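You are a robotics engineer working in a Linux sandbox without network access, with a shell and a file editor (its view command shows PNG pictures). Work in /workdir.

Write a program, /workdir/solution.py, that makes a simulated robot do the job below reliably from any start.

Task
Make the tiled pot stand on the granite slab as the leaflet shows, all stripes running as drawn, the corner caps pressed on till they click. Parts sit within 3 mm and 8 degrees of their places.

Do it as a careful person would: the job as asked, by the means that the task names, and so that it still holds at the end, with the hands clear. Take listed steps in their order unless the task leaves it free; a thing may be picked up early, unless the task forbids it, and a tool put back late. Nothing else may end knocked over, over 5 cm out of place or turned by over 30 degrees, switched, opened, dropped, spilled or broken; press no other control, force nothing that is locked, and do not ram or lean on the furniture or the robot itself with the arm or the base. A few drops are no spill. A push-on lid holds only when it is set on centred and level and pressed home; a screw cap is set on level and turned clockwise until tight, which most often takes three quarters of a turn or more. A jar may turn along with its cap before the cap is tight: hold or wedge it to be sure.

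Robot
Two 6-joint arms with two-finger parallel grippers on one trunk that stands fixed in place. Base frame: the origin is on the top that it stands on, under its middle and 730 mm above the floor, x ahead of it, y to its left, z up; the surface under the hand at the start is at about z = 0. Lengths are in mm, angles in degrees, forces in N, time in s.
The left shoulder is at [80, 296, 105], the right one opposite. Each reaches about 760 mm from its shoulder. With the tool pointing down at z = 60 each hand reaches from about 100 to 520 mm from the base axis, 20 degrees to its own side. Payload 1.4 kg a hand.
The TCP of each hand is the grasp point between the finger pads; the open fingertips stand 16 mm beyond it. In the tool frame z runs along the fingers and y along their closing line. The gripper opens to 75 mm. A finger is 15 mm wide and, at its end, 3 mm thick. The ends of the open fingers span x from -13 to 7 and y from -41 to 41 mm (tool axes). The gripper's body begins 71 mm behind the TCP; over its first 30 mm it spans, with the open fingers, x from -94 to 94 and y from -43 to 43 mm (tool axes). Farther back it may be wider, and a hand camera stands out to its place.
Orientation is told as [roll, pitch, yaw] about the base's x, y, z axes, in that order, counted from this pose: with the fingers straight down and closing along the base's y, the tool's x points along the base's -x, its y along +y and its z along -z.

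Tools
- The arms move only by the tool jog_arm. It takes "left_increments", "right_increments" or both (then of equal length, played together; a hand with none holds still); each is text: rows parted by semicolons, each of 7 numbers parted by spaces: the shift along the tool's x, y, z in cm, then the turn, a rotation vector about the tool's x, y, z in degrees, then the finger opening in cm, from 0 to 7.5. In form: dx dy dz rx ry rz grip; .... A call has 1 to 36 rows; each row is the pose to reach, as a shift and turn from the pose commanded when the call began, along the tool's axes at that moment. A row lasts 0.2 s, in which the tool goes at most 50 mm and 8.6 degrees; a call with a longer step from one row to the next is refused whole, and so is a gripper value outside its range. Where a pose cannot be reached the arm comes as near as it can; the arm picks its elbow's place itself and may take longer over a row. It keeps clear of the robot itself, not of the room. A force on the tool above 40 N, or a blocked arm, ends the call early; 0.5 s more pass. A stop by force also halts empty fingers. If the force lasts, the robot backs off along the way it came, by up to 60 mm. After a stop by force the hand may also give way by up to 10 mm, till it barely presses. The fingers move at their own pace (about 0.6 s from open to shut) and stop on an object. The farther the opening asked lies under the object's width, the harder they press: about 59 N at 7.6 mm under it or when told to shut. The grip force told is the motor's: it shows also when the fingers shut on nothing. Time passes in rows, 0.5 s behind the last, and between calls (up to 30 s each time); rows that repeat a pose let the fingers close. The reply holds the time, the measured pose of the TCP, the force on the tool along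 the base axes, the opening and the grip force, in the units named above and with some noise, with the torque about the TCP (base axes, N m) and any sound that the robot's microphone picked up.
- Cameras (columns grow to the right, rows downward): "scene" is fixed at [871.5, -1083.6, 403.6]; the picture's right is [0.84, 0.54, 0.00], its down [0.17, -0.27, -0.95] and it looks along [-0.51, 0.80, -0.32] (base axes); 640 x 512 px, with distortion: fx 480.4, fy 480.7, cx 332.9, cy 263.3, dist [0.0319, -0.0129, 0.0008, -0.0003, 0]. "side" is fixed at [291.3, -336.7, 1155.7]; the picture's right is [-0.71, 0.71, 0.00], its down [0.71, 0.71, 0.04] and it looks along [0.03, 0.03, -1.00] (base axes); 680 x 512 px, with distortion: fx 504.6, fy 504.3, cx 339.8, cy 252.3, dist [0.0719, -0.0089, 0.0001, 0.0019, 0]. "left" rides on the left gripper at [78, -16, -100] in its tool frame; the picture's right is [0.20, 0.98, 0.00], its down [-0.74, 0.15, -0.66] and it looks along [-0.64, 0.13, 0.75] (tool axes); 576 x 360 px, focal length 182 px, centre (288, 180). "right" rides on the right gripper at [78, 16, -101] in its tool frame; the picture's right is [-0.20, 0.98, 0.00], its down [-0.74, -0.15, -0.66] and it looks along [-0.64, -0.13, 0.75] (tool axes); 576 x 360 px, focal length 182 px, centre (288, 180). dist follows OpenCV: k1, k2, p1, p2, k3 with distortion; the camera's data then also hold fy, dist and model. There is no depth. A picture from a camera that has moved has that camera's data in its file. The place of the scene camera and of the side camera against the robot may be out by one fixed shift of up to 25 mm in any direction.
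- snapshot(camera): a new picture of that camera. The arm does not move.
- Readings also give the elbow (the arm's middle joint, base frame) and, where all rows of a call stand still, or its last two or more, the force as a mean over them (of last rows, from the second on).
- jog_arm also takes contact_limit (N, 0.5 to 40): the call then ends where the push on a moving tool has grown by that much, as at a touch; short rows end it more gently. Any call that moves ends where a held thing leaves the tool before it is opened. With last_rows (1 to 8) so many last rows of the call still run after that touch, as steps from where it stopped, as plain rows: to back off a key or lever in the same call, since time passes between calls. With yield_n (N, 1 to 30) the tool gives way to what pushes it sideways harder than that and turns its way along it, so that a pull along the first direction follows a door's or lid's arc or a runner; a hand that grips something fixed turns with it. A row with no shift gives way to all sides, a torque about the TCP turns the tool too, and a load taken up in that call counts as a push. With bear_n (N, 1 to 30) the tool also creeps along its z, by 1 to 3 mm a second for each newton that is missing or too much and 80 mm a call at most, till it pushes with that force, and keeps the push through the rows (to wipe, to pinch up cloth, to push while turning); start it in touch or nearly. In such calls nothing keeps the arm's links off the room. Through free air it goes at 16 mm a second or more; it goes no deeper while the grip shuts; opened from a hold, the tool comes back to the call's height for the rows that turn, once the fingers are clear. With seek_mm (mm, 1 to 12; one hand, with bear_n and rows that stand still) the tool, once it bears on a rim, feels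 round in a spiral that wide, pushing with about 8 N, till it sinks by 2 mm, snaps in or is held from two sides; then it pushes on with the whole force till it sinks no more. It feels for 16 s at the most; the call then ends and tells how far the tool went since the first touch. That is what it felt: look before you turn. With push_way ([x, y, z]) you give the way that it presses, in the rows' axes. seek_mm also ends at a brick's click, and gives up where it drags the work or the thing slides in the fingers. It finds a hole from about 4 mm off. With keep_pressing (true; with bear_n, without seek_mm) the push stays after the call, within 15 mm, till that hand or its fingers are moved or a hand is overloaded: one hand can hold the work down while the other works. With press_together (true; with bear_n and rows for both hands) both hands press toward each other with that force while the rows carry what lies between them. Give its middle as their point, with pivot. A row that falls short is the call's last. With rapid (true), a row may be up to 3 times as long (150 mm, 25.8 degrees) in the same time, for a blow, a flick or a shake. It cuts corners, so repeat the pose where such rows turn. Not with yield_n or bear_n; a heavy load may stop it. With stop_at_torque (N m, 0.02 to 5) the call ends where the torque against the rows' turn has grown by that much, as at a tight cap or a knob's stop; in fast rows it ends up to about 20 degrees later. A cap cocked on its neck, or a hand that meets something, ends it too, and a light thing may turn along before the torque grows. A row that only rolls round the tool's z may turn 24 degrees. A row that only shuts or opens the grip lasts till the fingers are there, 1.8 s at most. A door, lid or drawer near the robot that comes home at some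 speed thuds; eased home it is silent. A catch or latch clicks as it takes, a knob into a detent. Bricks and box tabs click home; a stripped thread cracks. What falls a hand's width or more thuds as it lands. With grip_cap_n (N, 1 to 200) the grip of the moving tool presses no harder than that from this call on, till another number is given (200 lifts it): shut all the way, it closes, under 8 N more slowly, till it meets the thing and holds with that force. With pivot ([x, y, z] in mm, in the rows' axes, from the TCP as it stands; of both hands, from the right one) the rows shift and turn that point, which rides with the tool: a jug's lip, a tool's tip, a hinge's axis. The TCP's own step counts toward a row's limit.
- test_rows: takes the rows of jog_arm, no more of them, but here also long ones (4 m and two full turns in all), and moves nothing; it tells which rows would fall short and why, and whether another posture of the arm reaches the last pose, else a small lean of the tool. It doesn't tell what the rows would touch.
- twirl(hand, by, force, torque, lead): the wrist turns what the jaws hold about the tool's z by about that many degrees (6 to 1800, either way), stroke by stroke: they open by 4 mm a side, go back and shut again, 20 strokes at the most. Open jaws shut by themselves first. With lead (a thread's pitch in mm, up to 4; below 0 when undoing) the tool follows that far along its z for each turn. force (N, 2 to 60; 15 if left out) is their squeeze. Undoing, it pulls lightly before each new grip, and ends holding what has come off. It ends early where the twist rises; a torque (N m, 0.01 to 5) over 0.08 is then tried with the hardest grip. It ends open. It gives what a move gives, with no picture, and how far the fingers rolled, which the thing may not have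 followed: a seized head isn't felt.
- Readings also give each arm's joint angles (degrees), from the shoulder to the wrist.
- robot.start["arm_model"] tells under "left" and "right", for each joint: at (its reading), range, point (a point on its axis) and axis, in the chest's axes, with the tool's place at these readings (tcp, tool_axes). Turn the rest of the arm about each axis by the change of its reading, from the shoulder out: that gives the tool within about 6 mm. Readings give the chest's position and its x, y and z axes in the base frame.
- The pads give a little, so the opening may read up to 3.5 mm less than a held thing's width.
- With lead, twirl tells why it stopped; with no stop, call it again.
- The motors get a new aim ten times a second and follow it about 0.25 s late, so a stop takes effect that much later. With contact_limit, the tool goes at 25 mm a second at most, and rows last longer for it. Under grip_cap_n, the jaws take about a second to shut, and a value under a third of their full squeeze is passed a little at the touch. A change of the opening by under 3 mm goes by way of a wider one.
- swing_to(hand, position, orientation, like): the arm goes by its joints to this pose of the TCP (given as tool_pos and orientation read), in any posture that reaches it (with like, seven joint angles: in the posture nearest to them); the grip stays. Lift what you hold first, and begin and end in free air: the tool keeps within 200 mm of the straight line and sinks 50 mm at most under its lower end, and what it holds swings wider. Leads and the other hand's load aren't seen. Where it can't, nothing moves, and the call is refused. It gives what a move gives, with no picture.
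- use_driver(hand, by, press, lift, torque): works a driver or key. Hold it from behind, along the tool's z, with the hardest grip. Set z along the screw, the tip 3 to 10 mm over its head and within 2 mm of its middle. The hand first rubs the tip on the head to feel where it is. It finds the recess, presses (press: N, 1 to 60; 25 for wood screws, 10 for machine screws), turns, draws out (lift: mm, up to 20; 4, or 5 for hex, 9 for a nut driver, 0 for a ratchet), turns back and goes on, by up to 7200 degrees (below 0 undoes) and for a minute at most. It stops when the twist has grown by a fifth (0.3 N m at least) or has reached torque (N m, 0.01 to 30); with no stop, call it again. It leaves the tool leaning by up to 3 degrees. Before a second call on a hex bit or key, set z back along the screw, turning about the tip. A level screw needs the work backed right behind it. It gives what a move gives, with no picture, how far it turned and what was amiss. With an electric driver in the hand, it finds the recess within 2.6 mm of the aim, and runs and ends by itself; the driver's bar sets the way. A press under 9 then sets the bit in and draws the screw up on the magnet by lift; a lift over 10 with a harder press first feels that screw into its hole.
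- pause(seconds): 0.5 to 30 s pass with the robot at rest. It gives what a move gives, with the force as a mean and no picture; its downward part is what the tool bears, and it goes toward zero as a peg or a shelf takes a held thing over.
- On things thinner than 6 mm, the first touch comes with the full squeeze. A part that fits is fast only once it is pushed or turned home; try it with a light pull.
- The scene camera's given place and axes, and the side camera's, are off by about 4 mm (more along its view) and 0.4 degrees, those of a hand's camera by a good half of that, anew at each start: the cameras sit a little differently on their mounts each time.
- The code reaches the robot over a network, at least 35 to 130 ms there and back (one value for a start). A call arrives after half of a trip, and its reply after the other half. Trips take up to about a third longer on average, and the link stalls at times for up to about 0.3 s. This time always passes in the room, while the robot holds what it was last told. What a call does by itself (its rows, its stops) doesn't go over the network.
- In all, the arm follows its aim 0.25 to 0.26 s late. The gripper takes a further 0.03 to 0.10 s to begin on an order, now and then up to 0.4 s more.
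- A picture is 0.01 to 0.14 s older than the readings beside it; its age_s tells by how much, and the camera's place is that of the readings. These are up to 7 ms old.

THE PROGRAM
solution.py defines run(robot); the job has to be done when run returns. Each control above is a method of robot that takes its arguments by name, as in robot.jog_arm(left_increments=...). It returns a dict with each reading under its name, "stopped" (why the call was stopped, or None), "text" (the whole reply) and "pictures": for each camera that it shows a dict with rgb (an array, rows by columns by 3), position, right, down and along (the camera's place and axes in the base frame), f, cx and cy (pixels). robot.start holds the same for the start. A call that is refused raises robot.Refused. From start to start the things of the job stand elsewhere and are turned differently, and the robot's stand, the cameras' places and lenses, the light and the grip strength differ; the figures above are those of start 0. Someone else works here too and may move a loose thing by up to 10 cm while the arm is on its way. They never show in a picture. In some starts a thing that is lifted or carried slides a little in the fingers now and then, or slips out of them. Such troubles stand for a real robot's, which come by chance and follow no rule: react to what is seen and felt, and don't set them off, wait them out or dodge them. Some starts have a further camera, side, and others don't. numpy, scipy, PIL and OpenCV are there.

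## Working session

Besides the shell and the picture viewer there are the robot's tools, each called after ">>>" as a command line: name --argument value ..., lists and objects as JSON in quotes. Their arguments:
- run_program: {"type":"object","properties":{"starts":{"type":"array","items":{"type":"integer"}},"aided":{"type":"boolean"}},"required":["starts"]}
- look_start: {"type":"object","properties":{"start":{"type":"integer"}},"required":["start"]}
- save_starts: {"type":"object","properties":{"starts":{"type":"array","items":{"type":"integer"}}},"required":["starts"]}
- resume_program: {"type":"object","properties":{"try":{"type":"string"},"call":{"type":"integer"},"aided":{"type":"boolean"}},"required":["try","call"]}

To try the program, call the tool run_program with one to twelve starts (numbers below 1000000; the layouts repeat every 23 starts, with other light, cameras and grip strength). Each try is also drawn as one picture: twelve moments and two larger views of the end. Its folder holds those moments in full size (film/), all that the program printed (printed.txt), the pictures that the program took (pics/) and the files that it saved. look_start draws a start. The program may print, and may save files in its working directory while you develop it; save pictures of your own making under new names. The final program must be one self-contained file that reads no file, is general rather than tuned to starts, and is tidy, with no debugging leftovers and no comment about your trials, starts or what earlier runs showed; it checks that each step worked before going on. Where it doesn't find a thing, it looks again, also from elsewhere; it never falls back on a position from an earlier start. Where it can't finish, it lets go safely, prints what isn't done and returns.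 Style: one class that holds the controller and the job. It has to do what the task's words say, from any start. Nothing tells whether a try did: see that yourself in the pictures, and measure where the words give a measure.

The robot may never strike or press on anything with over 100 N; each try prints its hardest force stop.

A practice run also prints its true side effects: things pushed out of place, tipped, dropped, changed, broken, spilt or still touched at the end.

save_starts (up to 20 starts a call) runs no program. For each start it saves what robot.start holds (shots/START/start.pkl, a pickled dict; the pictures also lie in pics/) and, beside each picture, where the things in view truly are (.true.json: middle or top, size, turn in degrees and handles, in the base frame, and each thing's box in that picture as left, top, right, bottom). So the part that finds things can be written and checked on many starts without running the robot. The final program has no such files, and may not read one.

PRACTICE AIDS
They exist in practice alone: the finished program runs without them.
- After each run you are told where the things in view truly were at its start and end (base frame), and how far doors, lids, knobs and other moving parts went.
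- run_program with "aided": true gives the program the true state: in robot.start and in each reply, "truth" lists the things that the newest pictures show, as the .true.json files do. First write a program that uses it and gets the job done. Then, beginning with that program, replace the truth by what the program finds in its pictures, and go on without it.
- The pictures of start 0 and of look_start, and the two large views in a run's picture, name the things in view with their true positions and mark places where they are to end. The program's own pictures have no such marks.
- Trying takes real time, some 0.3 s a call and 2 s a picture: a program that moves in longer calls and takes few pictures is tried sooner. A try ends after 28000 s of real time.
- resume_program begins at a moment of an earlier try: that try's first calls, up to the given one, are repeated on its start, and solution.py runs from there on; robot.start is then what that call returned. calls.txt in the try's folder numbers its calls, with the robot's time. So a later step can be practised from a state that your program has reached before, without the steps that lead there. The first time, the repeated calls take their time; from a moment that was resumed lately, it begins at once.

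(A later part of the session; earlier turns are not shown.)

>>> run_program --starts '[115,116,118,120,121,124,126,131,136,89,90,94]'

```text
start 115: the program ran to its end; ended at 1010 s after 486 calls; force stops 0; side effects: none; picture: runs/021_start115/film.png
truly, at the start (base frame, mm): granite slab middle [354.0, -350.0, 12.0], turned -101.0 degrees; brown centre tile middle [222.0, -155.0, 6.0], turned 66.0 degrees; grey striped tile middle [328.0, 144.0, 6.0], turned -51.0 degrees; grey striped tile middle [168.0, -54.0, 6.0], turned 28.0 degrees; grey striped tile middle [53.0, -115.0, 6.0], turned -52.0 degrees; grey striped tile middle [128.0, -209.0, 6.0], turned -47.0 degrees; cream striped tile middle [410.0, -74.0, 6.0], turned -94.0 degrees; cream striped tile middle [225.0, 132.0, 6.0], turned 179.0 degrees; cream striped tile middle [349.0, 23.0, 6.0], turned 69.0 degrees; cream striped tile middle [247.0, -13.0, 6.0], turned -60.0 degrees; walnut edge strip middle [583.0, -421.0, 6.0], turned 21.0 degrees; walnut edge strip middle [588.0, -256.0, 6.0], turned -107.0 degrees; walnut edge strip middle [464.0, -598.0, 6.0], turned 145.0 degrees; walnut edge strip middle [781.0, -356.0, 6.0], turned -84.0 degrees; brass corner cap middle [573.0, -140.0, 6.0], turned -124.0 degrees; brass corner cap middle [473.0, -176.0, 6.0], turned -168.0 degrees
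truly, at the end (base frame, mm): granite slab middle [354.0, -350.0, 12.0], turned -101.0 degrees; brown centre tile middle [355.0, -350.0, 22.0], turned -101.0 degrees; grey striped tile middle [406.0, -361.0, 22.0], turned -102.0 degrees; grey striped tile middle [344.0, -401.0, 22.0], turned -11.0 degrees; grey striped tile middle [365.0, -299.0, 22.0], turned -11.0 degrees; grey striped tile middle [303.0, -339.0, 22.0], turned 79.0 degrees; cream striped tile middle [314.0, -289.0, 22.0], turned -102.0 degrees; cream striped tile middle [395.0, -411.0, 22.0], turned 79.0 degrees; cream striped tile middle [415.0, -309.0, 22.0], turned -12.0 degrees; cream striped tile middle [293.0, -390.0, 22.0], turned 169.0 degrees; walnut edge strip middle [337.0, -438.0, 22.0], turned -11.0 degrees; walnut edge strip middle [373.0, -263.0, 22.0], turned -12.0 degrees; walnut edge strip middle [267.0, -333.0, 22.0], turned -102.0 degrees; walnut edge strip middle [442.0, -368.0, 22.0], turned 79.0 degrees; brass corner cap middle [460.0, -280.0, 22.0], turned -160.0 degrees; brass corner cap middle [285.0, -245.0, 23.0], turned 51.0 degrees

start 116: the program ran to its end; ended at 1055 s after 551 calls; force stops 0; side effects: none; picture: runs/021_start116/film.png
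truly, at the start (base frame, mm): granite slab middle [418.0, 169.0, 12.0], turned -136.0 degrees; brown centre tile middle [378.0, 534.0, 6.0], turned -33.0 degrees; grey striped tile middle [273.0, 285.0, 6.0], turned 146.0 degrees; grey striped tile middle [629.0, 156.0, 6.0], turned -107.0 degrees; grey striped tile middle [419.0, 441.0, 6.0], turned -151.0 degrees; grey striped tile middle [577.0, 220.0, 6.0], turned -50.0 degrees; cream striped tile middle [616.0, 400.0, 6.0], turned 22.0 degrees; cream striped tile middle [517.0, 299.0, 6.0], turned -124.0 degrees; cream striped tile middle [714.0, 190.0, 6.0], turned -140.0 degrees; cream striped tile middle [682.0, 465.0, 6.0], turned -150.0 degrees; walnut edge strip middle [263.0, 29.0, 6.0], turned -40.0 degrees; walnut edge strip middle [344.0, -99.0, 6.0], turned -158.0 degrees; walnut edge strip middle [206.0, -37.0, 6.0], turned 172.0 degrees; walnut edge strip middle [124.0, -151.0, 6.0], turned -39.0 degrees; brass corner cap middle [325.0, 350.0, 6.0], turned 171.0 degrees; brass corner cap middle [252.0, 117.0, 6.0], turned 73.0 degrees
truly, at the end (base frame, mm): granite slab middle [418.0, 169.0, 12.0], turned -136.0 degrees; brown centre tile middle [418.0, 168.0, 22.0], turned 44.0 degrees; grey striped tile middle [381.0, 205.0, 22.0], turned 44.0 degrees; grey striped tile middle [454.0, 131.0, 22.0], turned -136.0 degrees; grey striped tile middle [380.0, 132.0, 22.0], turned 134.0 degrees; grey striped tile middle [455.0, 205.0, 22.0], turned -46.0 degrees; cream striped tile middle [419.0, 243.0, 22.0], turned 44.0 degrees; cream striped tile middle [344.0, 170.0, 22.0], turned 134.0 degrees; cream striped tile middle [416.0, 95.0, 22.0], turned -136.0 degrees; cream striped tile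 middle [491.0, 167.0, 22.0], turned 134.0 degrees; walnut edge strip middle [355.0, 232.0, 22.0], turned 44.0 degrees; walnut edge strip middle [480.0, 104.0, 22.0], turned -136.0 degrees; walnut edge strip middle [353.0, 106.0, 22.0], turned 134.0 degrees; walnut edge strip middle [482.0, 230.0, 22.0], turned -46.0 degrees; brass corner cap middle [420.0, 295.0, 23.0], turned 135.0 degrees; brass corner cap middle [415.0, 42.0, 22.0], turned -92.0 degrees

start 118: the program ran to its end; ended at 1064 s after 551 calls; force stops 0; side effects: none; picture: runs/021_start118/film.png
truly, at the start (base frame, mm): granite slab middle [465.0, -181.0, 12.0], turned -132.0 degrees; brown centre tile middle [379.0, 165.0, 6.0], turned 15.0 degrees; grey striped tile middle [274.0, 58.0, 6.0], turned 35.0 degrees; grey striped tile middle [269.0, -72.0, 6.0], turned 37.0 degrees; grey striped tile middle [157.0, -12.0, 6.0], turned 25.0 degrees; grey striped tile middle [298.0, 268.0, 6.0], turned -23.0 degrees; cream striped tile middle [355.0, -46.0, 6.0], turned -87.0 degrees; cream striped tile middle [185.0, 249.0, 6.0], turned 39.0 degrees; cream striped tile middle [119.0, -194.0, 6.0], turned 68.0 degrees; cream striped tile middle [300.0, -249.0, 6.0], turned -118.0 degrees; walnut edge strip middle [408.0, -394.0, 6.0], turned -73.0 degrees; walnut edge strip middle [542.0, -327.0, 6.0], turned 33.0 degrees; walnut edge strip middle [640.0, -324.0, 6.0], turned 41.0 degrees; walnut edge strip middle [700.0, -357.0, 6.0], turned -153.0 degrees; brass corner cap middle [551.0, -409.0, 6.0], turned 22.0 degrees; brass corner cap middle [741.0, -416.0, 6.0], turned -165.0 degrees
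truly, at the end (base frame, mm): granite slab middle [465.0, -181.0, 12.0], turned -132.0 degrees; brown centre tile middle [465.0, -181.0, 22.0], turned 48.0 degrees; grey striped tile middle [500.0, -142.0, 22.0], turned -42.0 degrees; grey striped tile middle [431.0, -219.0, 22.0], turned -42.0 degrees; grey striped tile middle [427.0, -146.0, 22.0], turned -132.0 degrees; grey striped tile middle [504.0, -216.0, 22.0], turned -132.0 degrees; cream striped tile middle [461.0, -107.0, 22.0], turned -132.0 degrees; cream striped tile middle [469.0, -254.0, 22.0], turned -132.0 degrees; cream striped tile middle [539.0, -177.0, 22.0], turned 138.0 degrees; cream striped tile middle [392.0, -185.0, 22.0], turned 138.0 degrees; walnut edge strip middle [405.0, -247.0, 22.0], turned -42.0 degrees; walnut edge strip middle [398.0, -121.0, 22.0], turned 48.0 degrees; walnut edge strip middle [532.0, -241.0, 22.0], turned 48.0 degrees; walnut edge strip middle [526.0, -114.0, 22.0], turned -42.0 degrees; brass corner cap middle [339.0, -188.0, 23.0], turned 60.0 degrees; brass corner cap middle [592.0, -174.0, 23.0], turned -125.0 degrees

start 120: the program ran to its end; ended at 999 s after 495 calls; force stops 0; side effects: none; picture: runs/021_start120/film.png
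truly, at the start (base frame, mm): granite slab middle [400.0, -145.0, 12.0], turned -45.0 degrees; brown centre tile middle [-4.0, -127.0, 6.0], turned -20.0 degrees; grey striped tile middle [223.0, 225.0, 6.0], turned -157.0 degrees; grey striped tile middle [84.0, -95.0, 6.0], turned -143.0 degrees; grey striped tile middle [155.0, -17.0, 6.0], turned 138.0 degrees; grey striped tile middle [174.0, -117.0, 6.0], turned -89.0 degrees; cream striped tile middle [324.0, 150.0, 6.0], turned -88.0 degrees; cream striped tile middle [231.0, -287.0, 6.0], turned 48.0 degrees; cream striped tile middle [576.0, -108.0, 6.0], turned -58.0 degrees; cream striped tile middle [285.0, 34.0, 6.0], turned -30.0 degrees; walnut edge strip middle [487.0, -427.0, 6.0], turned -146.0 degrees; walnut edge strip middle [580.0, -253.0, 6.0], turned 70.0 degrees; walnut edge strip middle [599.0, -580.0, 6.0], turned -88.0 degrees; walnut edge strip middle [798.0, -321.0, 6.0], turned 178.0 degrees; brass corner cap middle [493.0, -322.0, 6.0], turned 97.0 degrees; brass corner cap middle [268.0, -233.0, 6.0], turned 116.0 degrees
truly, at the end (base frame, mm): granite slab middle [400.0, -145.0, 12.0], turned -45.0 degrees; brown centre tile middle [400.0, -145.0, 22.0], turned -135.0 degrees; grey striped tile middle [436.0, -108.0, 22.0], turned 136.0 degrees; grey striped tile middle [437.0, -182.0, 22.0], turned 45.0 degrees; grey striped tile middle [363.0, -108.0, 22.0], turned 45.0 degrees; grey striped tile middle [363.0, -182.0, 22.0], turned -45.0 degrees; cream striped tile middle [473.0, -144.0, 22.0], turned 135.0 degrees; cream striped tile middle [400.0, -219.0, 22.0], turned 45.0 degrees; cream striped tile middle [399.0, -72.0, 22.0], turned -134.0 degrees; cream striped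 tile middle [326.0, -146.0, 22.0], turned 135.0 degrees; walnut edge strip middle [337.0, -209.0, 22.0], turned 135.0 degrees; walnut edge strip middle [336.0, -83.0, 22.0], turned 45.0 degrees; walnut edge strip middle [463.0, -81.0, 22.0], turned -45.0 degrees; walnut edge strip middle [464.0, -208.0, 22.0], turned -135.0 degrees; brass corner cap middle [399.0, -19.0, 23.0], turned 141.0 degrees; brass corner cap middle [273.0, -146.0, 23.0], turned 49.0 degrees

start 121: the program ran to its end; ended at 1087 s after 539 calls; force stops 0; side effects: none; picture: runs/021_start121/film.png
truly, at the start (base frame, mm): granite slab middle [424.0, -164.0, 12.0], turned -43.0 degrees; brown centre tile middle [159.0, -6.0, 6.0], turned 30.0 degrees; grey striped tile middle [358.0, -377.0, 6.0], turned -8.0 degrees; grey striped tile middle [22.0, -138.0, 6.0], turned 14.0 degrees; grey striped tile middle [306.0, 22.0, 6.0], turned -155.0 degrees; grey striped tile middle [261.0, 217.0, 6.0], turned 139.0 degrees; cream striped tile middle [103.0, -83.0, 6.0], turned -153.0 degrees; cream striped tile middle [492.0, -22.0, 6.0], turned 137.0 degrees; cream striped tile middle [214.0, 92.0, 6.0], turned 71.0 degrees; cream striped tile middle [140.0, -166.0, 6.0], turned -84.0 degrees; walnut edge strip middle [545.0, -238.0, 6.0], turned 50.0 degrees; walnut edge strip middle [399.0, -552.0, 6.0], turned 69.0 degrees; walnut edge strip middle [584.0, -300.0, 6.0], turned 54.0 degrees; walnut edge strip middle [622.0, -466.0, 6.0], turned 86.0 degrees; brass corner cap middle [650.0, -206.0, 6.0], turned -43.0 degrees; brass corner cap middle [484.0, -413.0, 6.0], turned -88.0 degrees
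truly, at the end (base frame, mm): granite slab middle [424.0, -164.0, 12.0], turned -43.0 degrees; brown centre tile middle [424.0, -164.0, 22.0], turned -43.0 degrees; grey striped tile middle [390.0, -202.0, 22.0], turned 137.0 degrees; grey striped tile middle [462.0, -199.0, 22.0], turned -132.0 degrees; grey striped tile middle [387.0, -128.0, 22.0], turned 47.0 degrees; grey striped tile middle [460.0, -125.0, 22.0], turned 137.0 degrees; cream striped tile middle [428.0, -237.0, 22.0], turned -133.0 degrees; cream striped tile middle [499.0, -161.0, 22.0], turned 137.0 degrees; cream striped tile middle [421.0, -90.0, 22.0], turned 47.0 degrees; cream striped tile middle [351.0, -167.0, 22.0], turned -42.0 degrees; walnut edge strip middle [491.0, -224.0, 22.0], turned 47.0 degrees; walnut edge strip middle [364.0, -230.0, 22.0], turned 137.0 degrees; walnut edge strip middle [359.0, -103.0, 22.0], turned 47.0 degrees; walnut edge strip middle [486.0, -98.0, 22.0], turned 137.0 degrees; brass corner cap middle [430.0, -290.0, 23.0], turned 127.0 degrees; brass corner cap middle [298.0, -169.0, 22.0], turned -30.0 degrees

start 124: the program ran to its end; ended at 764 s after 399 calls; force stops 0; side effects: none; picture: runs/021_start124/film.png
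truly, at the start (base frame, mm): granite slab middle [325.0, -41.0, 12.0], turned -91.0 degrees; brown centre tile middle [105.0, 20.0, 6.0], turned -61.0 degrees; grey striped tile middle [328.0, -216.0, 6.0], turned -159.0 degrees; grey striped tile middle [280.0, 282.0, 6.0], turned 14.0 degrees; grey striped tile middle [325.0, 394.0, 6.0], turned -49.0 degrees; grey striped tile middle [246.0, 128.0, 6.0], turned 67.0 degrees; cream striped tile middle [140.0, 192.0, 6.0], turned -160.0 degrees; cream striped tile middle [430.0, 239.0, 6.0], turned -122.0 degrees; cream striped tile middle [489.0, -20.0, 6.0], turned -170.0 degrees; cream striped tile middle [392.0, 139.0, 6.0], turned 24.0 degrees; walnut edge strip middle [119.0, -141.0, 6.0], turned 130.0 degrees; walnut edge strip middle [223.0, -367.0, 6.0], turned 49.0 degrees; walnut edge strip middle [459.0, -283.0, 6.0], turned -112.0 degrees; walnut edge strip middle [444.0, -453.0, 6.0], turned -15.0 degrees; brass corner cap middle [244.0, -263.0, 6.0], turned -132.0 degrees; brass corner cap middle [131.0, -295.0, 6.0], turned 98.0 degrees
truly, at the end (base frame, mm): granite slab middle [325.0, -41.0, 12.0], turned -91.0 degrees; brown centre tile middle [325.0, -41.0, 22.0], turned 179.0 degrees; grey striped tile middle [325.0, -93.0, 22.0], turned 179.0 degrees; grey striped tile middle [326.0, 11.0, 22.0], turned -1.0 degrees; grey striped tile middle [377.0, -42.0, 22.0], turned -91.0 degrees; grey striped tile middle [273.0, -40.0, 22.0], turned 89.0 degrees; cream striped tile middle [275.0, 12.0, 22.0], turned 89.0 degrees; cream striped tile middle [378.0, 10.0, 22.0], turned 179.0 degrees; cream striped tile middle [376.0, -94.0, 22.0], turned -91.0 degrees; cream striped tile middle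 [272.0, -92.0, 22.0], turned -1.0 degrees; walnut edge strip middle [235.0, -40.0, 22.0], turned 89.0 degrees; walnut edge strip middle [323.0, -131.0, 22.0], turned -1.0 degrees; walnut edge strip middle [328.0, 48.0, 22.0], turned 179.0 degrees; walnut edge strip middle [415.0, -43.0, 22.0], turned 89.0 degrees; brass corner cap middle [234.0, -129.0, 23.0], turned -172.0 degrees; brass corner cap middle [417.0, 47.0, 23.0], turned -44.0 degrees

start 126: the program ran to its end; ended at 1042 s after 541 calls; force stops 0; side effects: none; picture: runs/021_start126/film.png
truly, at the start (base frame, mm): granite slab middle [410.0, 156.0, 12.0], turned -135.0 degrees; brown centre tile middle [484.0, 611.0, 6.0], turned -26.0 degrees; grey striped tile middle [337.0, 356.0, 6.0], turned -142.0 degrees; grey striped tile middle [794.0, 231.0, 6.0], turned 101.0 degrees; grey striped tile middle [611.0, 211.0, 6.0], turned 66.0 degrees; grey striped tile middle [500.0, 424.0, 6.0], turned -81.0 degrees; cream striped tile middle [757.0, 418.0, 6.0], turned 47.0 degrees; cream striped tile middle [598.0, 390.0, 6.0], turned -147.0 degrees; cream striped tile middle [553.0, 275.0, 6.0], turned -45.0 degrees; cream striped tile middle [625.0, 312.0, 6.0], turned 37.0 degrees; walnut edge strip middle [355.0, -22.0, 6.0], turned -41.0 degrees; walnut edge strip middle [206.0, 255.0, 6.0], turned 139.0 degrees; walnut edge strip middle [263.0, -71.0, 6.0], turned -46.0 degrees; walnut edge strip middle [82.0, -85.0, 6.0], turned -162.0 degrees; brass corner cap middle [187.0, -124.0, 6.0], turned 149.0 degrees; brass corner cap middle [338.0, -69.0, 6.0], turned -31.0 degrees
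truly, at the end (base frame, mm): granite slab middle [410.0, 156.0, 12.0], turned -135.0 degrees; brown centre tile middle [410.0, 156.0, 22.0], turned -135.0 degrees; grey striped tile middle [373.0, 192.0, 22.0], turned -135.0 degrees; grey striped tile middle [446.0, 119.0, 22.0], turned 45.0 degrees; grey striped tile middle [447.0, 192.0, 22.0], turned 135.0 degrees; grey striped tile middle [373.0, 118.0, 22.0], turned -45.0 degrees; cream striped tile middle [410.0, 82.0, 22.0], turned -135.0 degrees; cream striped tile middle [410.0, 229.0, 22.0], turned -135.0 degrees; cream striped tile middle [337.0, 155.0, 22.0], turned -45.0 degrees; cream striped tile middle [484.0, 156.0, 22.0], turned -45.0 degrees; walnut edge strip middle [473.0, 219.0, 22.0], turned -45.0 degrees; walnut edge strip middle [347.0, 218.0, 22.0], turned -135.0 degrees; walnut edge strip middle [346.0, 92.0, 22.0], turned -45.0 degrees; walnut edge strip middle [473.0, 92.0, 22.0], turned 45.0 degrees; brass corner cap middle [410.0, 282.0, 23.0], turned -147.0 degrees; brass corner cap middle [537.0, 155.0, 23.0], turned -71.0 degrees

start 131: the program ran to its end; ended at 864 s after 431 calls; force stops 0; side effects: none; picture: runs/021_start131/film.png
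truly, at the start (base frame, mm): granite slab middle [410.0, -226.0, 12.0], turned -45.0 degrees; brown centre tile middle [172.0, -227.0, 6.0], turned 151.0 degrees; grey striped tile middle [171.0, 42.0, 6.0], turned -42.0 degrees; grey striped tile middle [135.0, -115.0, 6.0], turned 70.0 degrees; grey striped tile middle [34.0, -167.0, 6.0], turned -61.0 degrees; grey striped tile middle [249.0, -26.0, 6.0], turned 59.0 degrees; cream striped tile middle [339.0, 96.0, 6.0], turned -34.0 degrees; cream striped tile middle [258.0, 148.0, 6.0], turned -17.0 degrees; cream striped tile middle [247.0, -139.0, 6.0], turned 60.0 degrees; cream striped tile middle [200.0, -341.0, 6.0], turned -46.0 degrees; walnut edge strip middle [514.0, -397.0, 6.0], turned 60.0 degrees; walnut edge strip middle [746.0, -386.0, 6.0], turned -144.0 degrees; walnut edge strip middle [594.0, -532.0, 6.0], turned -31.0 degrees; walnut edge strip middle [512.0, -305.0, 6.0], turned -137.0 degrees; brass corner cap middle [487.0, -585.0, 6.0], turned 36.0 degrees; brass corner cap middle [334.0, -355.0, 6.0], turned -160.0 degrees
truly, at the end (base frame, mm): granite slab middle [410.0, -226.0, 12.0], turned -45.0 degrees; brown centre tile middle [410.0, -226.0, 22.0], turned 135.0 degrees; grey striped tile middle [447.0, -262.0, 22.0], turned -135.0 degrees; grey striped tile middle [373.0, -262.0, 22.0], turned -45.0 degrees; grey striped tile middle [447.0, -189.0, 22.0], turned -45.0 degrees; grey striped tile middle [373.0, -189.0, 22.0], turned -135.0 degrees; cream striped tile middle [484.0, -227.0, 22.0], turned -45.0 degrees; cream striped tile middle [410.0, -153.0, 22.0], turned -135.0 degrees; cream striped tile middle [410.0, -299.0, 22.0], turned 45.0 degrees; cream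 striped tile middle [337.0, -226.0, 22.0], turned -45.0 degrees; walnut edge strip middle [347.0, -289.0, 22.0], turned 135.0 degrees; walnut edge strip middle [474.0, -162.0, 22.0], turned 135.0 degrees; walnut edge strip middle [347.0, -163.0, 22.0], turned 45.0 degrees; walnut edge strip middle [474.0, -290.0, 22.0], turned -135.0 degrees; brass corner cap middle [537.0, -226.0, 23.0], turned 86.0 degrees; brass corner cap middle [284.0, -226.0, 22.0], turned -105.0 degrees

start 136: the program ran to its end; ended at 860 s after 436 calls; force stops 0; side effects: none; picture: runs/021_start136/film.png
truly, at the start (base frame, mm): granite slab middle [331.0, 47.0, 12.0], turned -91.0 degrees; brown centre tile middle [300.0, 288.0, 6.0], turned -158.0 degrees; grey striped tile middle [482.0, 416.0, 6.0], turned -164.0 degrees; grey striped tile middle [412.0, 287.0, 6.0], turned -176.0 degrees; grey striped tile middle [377.0, 372.0, 6.0], turned 27.0 degrees; grey striped tile middle [148.0, 342.0, 6.0], turned 82.0 degrees; cream striped tile middle [567.0, 318.0, 6.0], turned 93.0 degrees; cream striped tile middle [248.0, 496.0, 6.0], turned -68.0 degrees; cream striped tile middle [230.0, 380.0, 6.0], turned -5.0 degrees; cream striped tile middle [372.0, 206.0, 6.0], turned -83.0 degrees; walnut edge strip middle [472.0, 39.0, 6.0], turned -87.0 degrees; walnut edge strip middle [373.0, -203.0, 6.0], turned -16.0 degrees; walnut edge strip middle [329.0, -406.0, 6.0], turned -136.0 degrees; walnut edge strip middle [434.0, -283.0, 6.0], turned -12.0 degrees; brass corner cap middle [142.0, -134.0, 6.0], turned -143.0 degrees; brass corner cap middle [385.0, -102.0, 6.0], turned 17.0 degrees
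truly, at the end (base frame, mm): granite slab middle [331.0, 47.0, 12.0], turned -91.0 degrees; brown centre tile middle [332.0, 47.0, 22.0], turned 89.0 degrees; grey striped tile middle [330.0, -5.0, 22.0], turned -2.0 degrees; grey striped tile middle [332.0, 99.0, 22.0], turned 179.0 degrees; grey striped tile middle [279.0, 47.0, 22.0], turned 89.0 degrees; grey striped tile middle [384.0, 46.0, 22.0], turned 89.0 degrees; cream striped tile middle [384.0, 98.0, 22.0], turned -1.0 degrees; cream striped tile middle [382.0, -7.0, 22.0], turned -91.0 degrees; cream striped tile middle [281.0, 100.0, 22.0], turned -91.0 degrees; cream striped tile middle [278.0, -4.0, 22.0], turned -1.0 degrees; walnut edge strip middle [333.0, 136.0, 22.0], turned -1.0 degrees; walnut edge strip middle [242.0, 48.0, 22.0], turned 89.0 degrees; walnut edge strip middle [329.0, -43.0, 22.0], turned 179.0 degrees; walnut edge strip middle [421.0, 45.0, 22.0], turned 89.0 degrees; brass corner cap middle [240.0, -41.0, 23.0], turned 115.0 degrees; brass corner cap middle [423.0, 134.0, 22.0], turned 71.0 degrees

start 89: the program ran to its end; ended at 779 s after 407 calls; force stops 0; side effects: none; picture: runs/021_start89/film.png
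truly, at the start (base frame, mm): granite slab middle [330.0, 150.0, 12.0], turned -90.0 degrees; brown centre tile middle [331.0, 587.0, 6.0], turned 93.0 degrees; grey striped tile middle [231.0, 314.0, 6.0], turned -119.0 degrees; grey striped tile middle [438.0, 391.0, 6.0], turned 98.0 degrees; grey striped tile middle [133.0, 509.0, 6.0], turned 108.0 degrees; grey striped tile middle [441.0, 306.0, 6.0], turned -129.0 degrees; cream striped tile middle [281.0, 512.0, 6.0], turned -96.0 degrees; cream striped tile middle [311.0, 325.0, 6.0], turned -86.0 degrees; cream striped tile middle [121.0, 187.0, 6.0], turned 110.0 degrees; cream striped tile middle [468.0, 501.0, 6.0], turned -101.0 degrees; walnut edge strip middle [370.0, -25.0, 6.0], turned 3.0 degrees; walnut edge strip middle [492.0, 42.0, 6.0], turned 103.0 degrees; walnut edge strip middle [419.0, -270.0, 6.0], turned -155.0 degrees; walnut edge strip middle [417.0, -135.0, 6.0], turned -3.0 degrees; brass corner cap middle [110.0, 19.0, 6.0], turned 120.0 degrees; brass corner cap middle [240.0, -185.0, 6.0], turned -42.0 degrees
truly, at the end (base frame, mm): granite slab middle [330.0, 150.0, 12.0], turned -90.0 degrees; brown centre tile middle [330.0, 150.0, 22.0], turned 90.0 degrees; grey striped tile middle [278.0, 150.0, 22.0], turned -90.0 degrees; grey striped tile middle [330.0, 202.0, 22.0], turned 0.0 degrees; grey striped tile middle [382.0, 150.0, 22.0], turned 90.0 degrees; grey striped tile middle [330.0, 98.0, 22.0], turned -180.0 degrees; cream striped tile middle [278.0, 98.0, 22.0], turned 180.0 degrees; cream striped tile middle [278.0, 202.0, 22.0], turned 90.0 degrees; cream striped tile middle [382.0, 98.0, 22.0], turned 90.0 degrees; cream striped tile middle [382.0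, 202.0, 22.0], turned 180.0 degrees; walnut edge strip middle [240.0, 150.0, 22.0], turned -90.0 degrees; walnut edge strip middle [329.0, 239.0, 22.0], turned -180.0 degrees; walnut edge strip middle [330.0, 60.0, 22.0], turned 180.0 degrees; walnut edge strip middle [419.0, 150.0, 22.0], turned -90.0 degrees; brass corner cap middle [420.0, 239.0, 23.0], turned 75.0 degrees; brass corner cap middle [419.0, 60.0, 23.0], turned 7.0 degrees

start 90: the program ran to its end; ended at 863 s after 424 calls; force stops 0; side effects: none; picture: runs/021_start90/film.png
truly, at the start (base frame, mm): granite slab middle [331.0, 47.0, 12.0], turned -91.0 degrees; brown centre tile middle [300.0, 288.0, 6.0], turned -158.0 degrees; grey striped tile middle [482.0, 416.0, 6.0], turned -164.0 degrees; grey striped tile middle [412.0, 287.0, 6.0], turned -176.0 degrees; grey striped tile middle [377.0, 372.0, 6.0], turned 27.0 degrees; grey striped tile middle [148.0, 342.0, 6.0], turned 82.0 degrees; cream striped tile middle [567.0, 318.0, 6.0], turned 93.0 degrees; cream striped tile middle [248.0, 496.0, 6.0], turned -68.0 degrees; cream striped tile middle [230.0, 380.0, 6.0], turned -5.0 degrees; cream striped tile middle [372.0, 206.0, 6.0], turned -83.0 degrees; walnut edge strip middle [472.0, 39.0, 6.0], turned -87.0 degrees; walnut edge strip middle [373.0, -203.0, 6.0], turned -16.0 degrees; walnut edge strip middle [329.0, -406.0, 6.0], turned -136.0 degrees; walnut edge strip middle [434.0, -283.0, 6.0], turned -12.0 degrees; brass corner cap middle [142.0, -134.0, 6.0], turned -143.0 degrees; brass corner cap middle [385.0, -102.0, 6.0], turned 17.0 degrees
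truly, at the end (base frame, mm): granite slab middle [331.0, 47.0, 12.0], turned -91.0 degrees; brown centre tile middle [331.0, 46.0, 22.0], turned 89.0 degrees; grey striped tile middle [331.0, -5.0, 22.0], turned -1.0 degrees; grey striped tile middle [332.0, 99.0, 22.0], turned 179.0 degrees; grey striped tile middle [280.0, 48.0, 22.0], turned 89.0 degrees; grey striped tile middle [383.0, 46.0, 22.0], turned 89.0 degrees; cream striped tile middle [382.0, -6.0, 22.0], turned 89.0 degrees; cream striped tile middle [279.0, -4.0, 22.0], turned 179.0 degrees; cream striped tile middle [281.0, 100.0, 22.0], turned -91.0 degrees; cream striped tile middle [385.0, 98.0, 22.0], turned 179.0 degrees; walnut edge strip middle [333.0, 136.0, 22.0], turned -2.0 degrees; walnut edge strip middle [329.0, -43.0, 22.0], turned -1.0 degrees; walnut edge strip middle [421.0, 44.0, 22.0], turned -91.0 degrees; walnut edge strip middle [242.0, 48.0, 22.0], turned 89.0 degrees; brass corner cap middle [240.0, -41.0, 23.0], turned 117.0 degrees; brass corner cap middle [422.0, 134.0, 23.0], turned 57.0 degrees

start 94: the program ran to its end; ended at 820 s after 430 calls; force stops 0; side effects: none; picture: runs/021_start94/film.png
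truly, at the start (base frame, mm): granite slab middle [330.0, -50.0, 12.0], turned -90.0 degrees; brown centre tile middle [481.0, -42.0, 6.0], turned -148.0 degrees; grey striped tile middle [288.0, 199.0, 6.0], turned 100.0 degrees; grey striped tile middle [349.0, 121.0, 6.0], turned -79.0 degrees; grey striped tile middle [264.0, 394.0, 6.0], turned -91.0 degrees; grey striped tile middle [89.0, 80.0, 6.0], turned 72.0 degrees; cream striped tile middle [498.0, 237.0, 6.0], turned 23.0 degrees; cream striped tile middle [118.0, -23.0, 6.0], turned 122.0 degrees; cream striped tile middle [200.0, 137.0, 6.0], turned 163.0 degrees; cream striped tile middle [433.0, 141.0, 6.0], turned -109.0 degrees; walnut edge strip middle [170.0, -147.0, 6.0], turned -69.0 degrees; walnut edge strip middle [368.0, -253.0, 6.0], turned -21.0 degrees; walnut edge strip middle [140.0, -422.0, 6.0], turned -40.0 degrees; walnut edge strip middle [470.0, -392.0, 6.0], turned 60.0 degrees; brass corner cap middle [499.0, -220.0, 6.0], turned 114.0 degrees; brass corner cap middle [475.0, -158.0, 6.0], turned -88.0 degrees
truly, at the end (base frame, mm): granite slab middle [330.0, -50.0, 12.0], turned -90.0 degrees; brown centre tile middle [330.0, -50.0, 22.0], turned 180.0 degrees; grey striped tile middle [382.0, -49.0, 22.0], turned 90.0 degrees; grey striped tile middle [330.0, -102.0, 22.0], turned 180.0 degrees; grey striped tile middle [330.0, 3.0, 22.0], turned -180.0 degrees; grey striped tile middle [278.0, -50.0, 22.0], turned 90.0 degrees; cream striped tile middle [278.0, -102.0, 22.0], turned 0.0 degrees; cream striped tile middle [382.0, -102.0, 22.0], turned -90.0 degrees; cream striped tile middle [278.0, 2.0, 22.0], turned -90.0 degrees; cream striped tile middle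 [382.0, 2.0, 22.0], turned -180.0 degrees; walnut edge strip middle [240.0, -50.0, 22.0], turned -90.0 degrees; walnut edge strip middle [329.0, -139.0, 22.0], turned 0.0 degrees; walnut edge strip middle [420.0, -49.0, 22.0], turned -90.0 degrees; walnut edge strip middle [330.0, 40.0, 22.0], turned 0.0 degrees; brass corner cap middle [420.0, 40.0, 23.0], turned 158.0 degrees; brass corner cap middle [420.0, -140.0, 23.0], turned -83.0 degrees
```

```bash
cd /workdir/dev; ls; wc -l src/*; ls ../runs | tail -30; cat build.sh; cat v.sh
```

```text
__pycache__
a.png
b.png
ba.pkl
build.sh
c.png
cal.pkl
close.pkl
det.pkl
f1.py
fits0.pkl
fits1.pkl
guard.pkl
h.py
harness.py
insp.pkl
kin.py
lagdata.pkl
leaf.pkl
mont.py
off.py
pres.pkl
rep
rp.py
shw.py
slabv.pkl
src
sub.py
t1.py
t10.py
t11.py
t12.py
t13.py
t14.py
t15.py
t16.py
t17.py
t18.py
t19.py
t2.py
t20.py
t21.py
t22.py
t23.py
t24.py
t25.py
t26.py
t27.py
t28.py
t29.py
t3.py
t30.py
t31.py
t32.py
t33.py
t34.py
t35.py
t36.py
t37.py
t38.py
t39.py
t4.py
t40.py
t41.py
t42.py
t43.py
t44.py
t45.py
t46.py
t47.py
t48.py
t49.py
t5.py
t50.py
t51.py
t52.py
t53.py
t54.py
t55.py
t56.py
t57.py
t58.py
t59.py
t6.py
t60.py
t61.py
t62.py
t63.py
t64.py
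t65.py
t66.py
t67.py
t68.py
t69.py
t7.py
t70.py
t71.py
t72.py
t73.py
t74.py
t75.py
t76.py
t77.py
t78.py
t79.py
t8.py
t80.py
t9.py
tm.py
v.sh
v0.py
x_blind.py
x_drag.py
x_guard.py
x_open.py
x_rel.py
x_survey.py
x_swing.py
zerr.pkl
   525 src/a_head.py
   402 src/b_vision.py
   219 src/d_motion.py
   331 src/e_look.py
   168 src/f_plan.py
   484 src/g_work.py
     4 src/h_run.py
  2133 total
015_start81
015_start85
016_start78
017_start72
018_start72
019_start72
020_start101
020_start103
020_start108
020_start113
020_start86
020_start87
020_start88
020_start92
020_start93
020_start95
020_start97
020_start98
021_start115
021_start116
021_start118
021_start120
021_start121
021_start124
021_start126
021_start131
021_start136
021_start89
021_start90
021_start94
#!/bin/bash
# build.sh [final] [extra dev file]
cd /workdir/dev
if [ "$1" = final ]; then cat src/*.py | grep -v '#dbg' > ../solution.py
else (cat src/*.py; echo; cat harness.py; [ -n "$1" ] && cat "$1") > ../solution.py; fi
python3 -m py_compile ../solution.py && wc -l ../solution.py
#!/bin/bash
# v.sh dir from to [pattern to drop]
awk -F'[][]' -v a=$2 -v b=$3 '$2>=a && $2<=b' /workdir/runs/$1/debug.txt | grep -Ev "^\[[0-9]+\] (models|${4:-zzz})" | sed -E 's/\[\([0-9]+, .*//; s/ +/ /g; s/\[ /[/g; s/ \]/]/g' | awk '{k=$1 $2 $3; if(k!=p || $2!="no")print; p=k}' | cut -c1-170
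```

```bash
cd /workdir/dev; for d in ../runs/021_*; do echo "== $d"; grep -cE "heard|click" $d/debug.txt; grep -E "DRAG|LOST|SUSPECT|no room|glimpse|let in" $d/debug.txt | cut -c1-200 | head -20; done
```

```text
== ../runs/021_start115
4
[86] DRAG cap [-28.85 -52.61   0.  ] [-0.88 -2.53] True
[319] LOST grey 40.50 [173.7 -47.3  75.4]
[414] let in 2.57 22.89
[416] let in 1.71 0.57
[418] let in 0.54 2.00
[431] let in 1.53 25.79
[433] let in 2.25 -0.01
[435] let in 1.60 0.98
[437] let in 0.98 2.31
[450] let in 2.13 17.39
[452] let in 2.50 2.56
[454] let in 1.16 0.66
[456] let in 0.79 1.49
[473] let in 5.84 20.89
[475] let in 2.04 0.42
[477] let in 1.87 2.01
[479] let in 0.79 1.13
== ../runs/021_start116
4
[81] DRAG cap [60.    0.37  0.  ] [50.11  1.38] True
[370] let in 3.77 21.53
[372] let in 0.63 0.54
[374] let in 2.02 1.33
[376] let in 1.11 2.01
[394] let in 0.19 18.66
[396] let in 1.52 1.34
[398] let in 1.21 0.19
[400] let in 1.28 3.02
[444] let in 2.82 17.32
[446] let in 1.11 4.89
[448] let in 2.20 -0.67
[450] let in 0.62 3.64
[537] let in 4.32 27.48
[540] let in 0.93 3.89
== ../runs/021_start118
4
[98] DRAG cap [-60.    -0.49   0.  ] [-0.59  2.14] True
[458] let in 2.38 25.74
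[460] let in 2.18 1.49
[462] let in 0.65 1.73
[475] let in 3.27 26.92
[484] let in 1.51 29.31
[487] let in 0.36 0.86
[501] let in 7.04 28.19
[503] let in 3.17 1.90
[505] let in 1.55 3.36
[507] let in 0.77 0.14
[509] let in 0.51 1.45
[537] let in 2.05 25.21
[539] let in 1.33 2.17
[541] let in 0.26 0.54
[543] let in 0.08 1.92
== ../runs/021_start120
4
[70] DRAG grey [36.87 11.34  0.  ] [16.79  5.06] True
[349] LOST grey 36.90 [ 72.1 -88.3  79.5]
[410] let in 3.44 22.70
[412] let in 2.55 2.17
[414] let in 0.41 1.30
[425] let in 2.60 23.82
[427] let in 1.56 1.21
[429] let in 0.59 2.16
[455] let in 4.69 14.30
[462] let in 4.62 22.69
[464] let in 0.80 3.50
[482] let in 1.41 15.33
[484] let in 1.05 1.30
[486] let in 0.87 2.08
== ../runs/021_start121
4
[74] DRAG grey [33.07 -9.07  0.  ] [17.33 -2.25] True
[412] let in 5.47 20.44
[414] let in 4.49 4.29
[416] let in 1.19 2.58
[418] let in 1.08 2.51
[457] let in 4.29 26.47
[459] let in 2.47 3.08
[461] let in 1.20 2.32
[463] let in 0.78 1.50
[476] let in 2.34 24.40
[478] let in 1.49 2.43
[480] let in 0.97 3.22
[493] let in 0.34 19.60
[495] let in 2.93 0.69
[497] let in 1.37 0.94
[499] let in 1.13 1.20
[514] let in 2.44 15.93
[516] let in 1.99 -1.10
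[518] let in 1.50 -1.86
[520] let in 0.82 -0.60
== ../runs/021_start124
4
[66] DRAG strip [-15.7   57.91   0.  ] [-6.54 35.05] True
[316] let in 3.14 25.25
[318] let in 2.42 3.87
[320] let in 1.01 1.56
[334] let in 5.23 25.77
[337] let in 1.07 1.30
[339] let in 1.88 -0.23
[341] let in 0.35 2.45
[357] let in 1.08 23.75
[360] let in 1.11 1.34
[363] let in 0.57 2.77
[384] let in 1.44 20.40
[386] let in 3.05 1.03
[388] let in 1.23 1.37
[390] let in 0.67 1.56
== ../runs/021_start126
4
[77] DRAG grey [-55.66  -2.42   0.  ] [ 94.37 -18.27] True
[439] let in 1.31 21.38
[441] let in 1.69 -0.60
[443] let in 0.84 0.72
[458] let in 0.82 22.17
[460] let in 0.74 0.06
[462] let in 1.12 2.00
[477] let in 4.58 15.79
[479] let in 1.92 0.36
[481] let in 1.17 -0.41
[483] let in 0.38 0.65
[528] let in 0.94 25.72
[530] let in 0.98 -0.75
[532] let in 1.72 2.06
[534] let in 0.63 1.45
== ../runs/021_start131
4
[70] DRAG grey [44.75 25.34  0.  ] [0. 0.] True
[355] let in 1.67 22.77
[357] let in 1.36 3.36
[359] let in 0.48 2.73
[372] let in 2.49 25.98
[374] let in 1.79 2.02
[376] let in 0.66 2.13
[394] let in 5.63 19.50
[396] let in 1.22 2.49
[398] let in 1.18 2.97
[400] let in 0.94 0.93
[416] let in 1.87 14.33
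[418] let in 1.21 0.56
[420] let in 1.36 1.44
[422] let in 1.39 1.99
[424] let in 0.47 2.18
== ../runs/021_start136
4
[75] DRAG strip [10.66  7.19  0.  ] [-1.01  1.19] True
[371] let in 1.59 25.35
[373] let in 0.60 1.69
[386] let in 0.80 26.53
[388] let in 0.59 1.15
[402] let in 4.92 26.44
[404] let in 0.88 -1.09
[406] let in 0.48 1.76
[424] let in 1.62 26.18
[427] let in 0.72 2.97
== ../runs/021_start89
4
[79] DRAG grey [ 6.39 11.16  0.  ] [0.93 4.35] True
[332] let in 3.92 25.57
[334] let in 2.25 2.05
[336] let in 0.81 2.31
[347] let in 1.80 22.39
[349] let in 1.13 3.25
[351] let in 0.47 1.80
[369] let in 5.03 24.24
[371] let in 1.60 0.08
[373] let in 0.66 1.39
[394] let in 1.43 24.61
[396] let in 1.08 3.24
[398] let in 0.65 1.48
== ../runs/021_start90
4
[70] DRAG cap [38.49  2.44  0.  ] [26.26  3.17] True
[356] let in 0.67 26.66
[358] let in 0.67 2.37
[371] let in 2.24 26.01
[373] let in 1.31 2.26
[375] let in 0.73 2.26
[388] let in 3.05 25.15
[390] let in 1.93 1.39
[392] let in 1.26 1.60
[394] let in 0.23 2.70
[408] let in 4.39 25.00
[410] let in 1.89 0.40
[412] let in 0.58 1.59
== ../runs/021_start94
4
[68] DRAG grey [58.71 12.39  0.  ] [46.65  7.99] True
[333] let in 2.82 26.92
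[335] let in 2.64 1.53
[337] let in 1.05 1.18
[351] let in 5.25 28.21
[354] let in 1.60 1.47
[357] let in 0.41 2.01
[373] let in 0.38 26.30
[376] let in 0.99 0.54
[379] let in 1.44 -2.14
[382] let in 3.49 4.10
[385] let in 0.28 -0.35
[388] let in 0.72 2.09
[404] let in 5.77 18.04
[407] let in 1.63 -1.19
[410] let in 0.83 -1.34
[413] let in 0.46 -3.19
[416] let in 0.77 2.29
```

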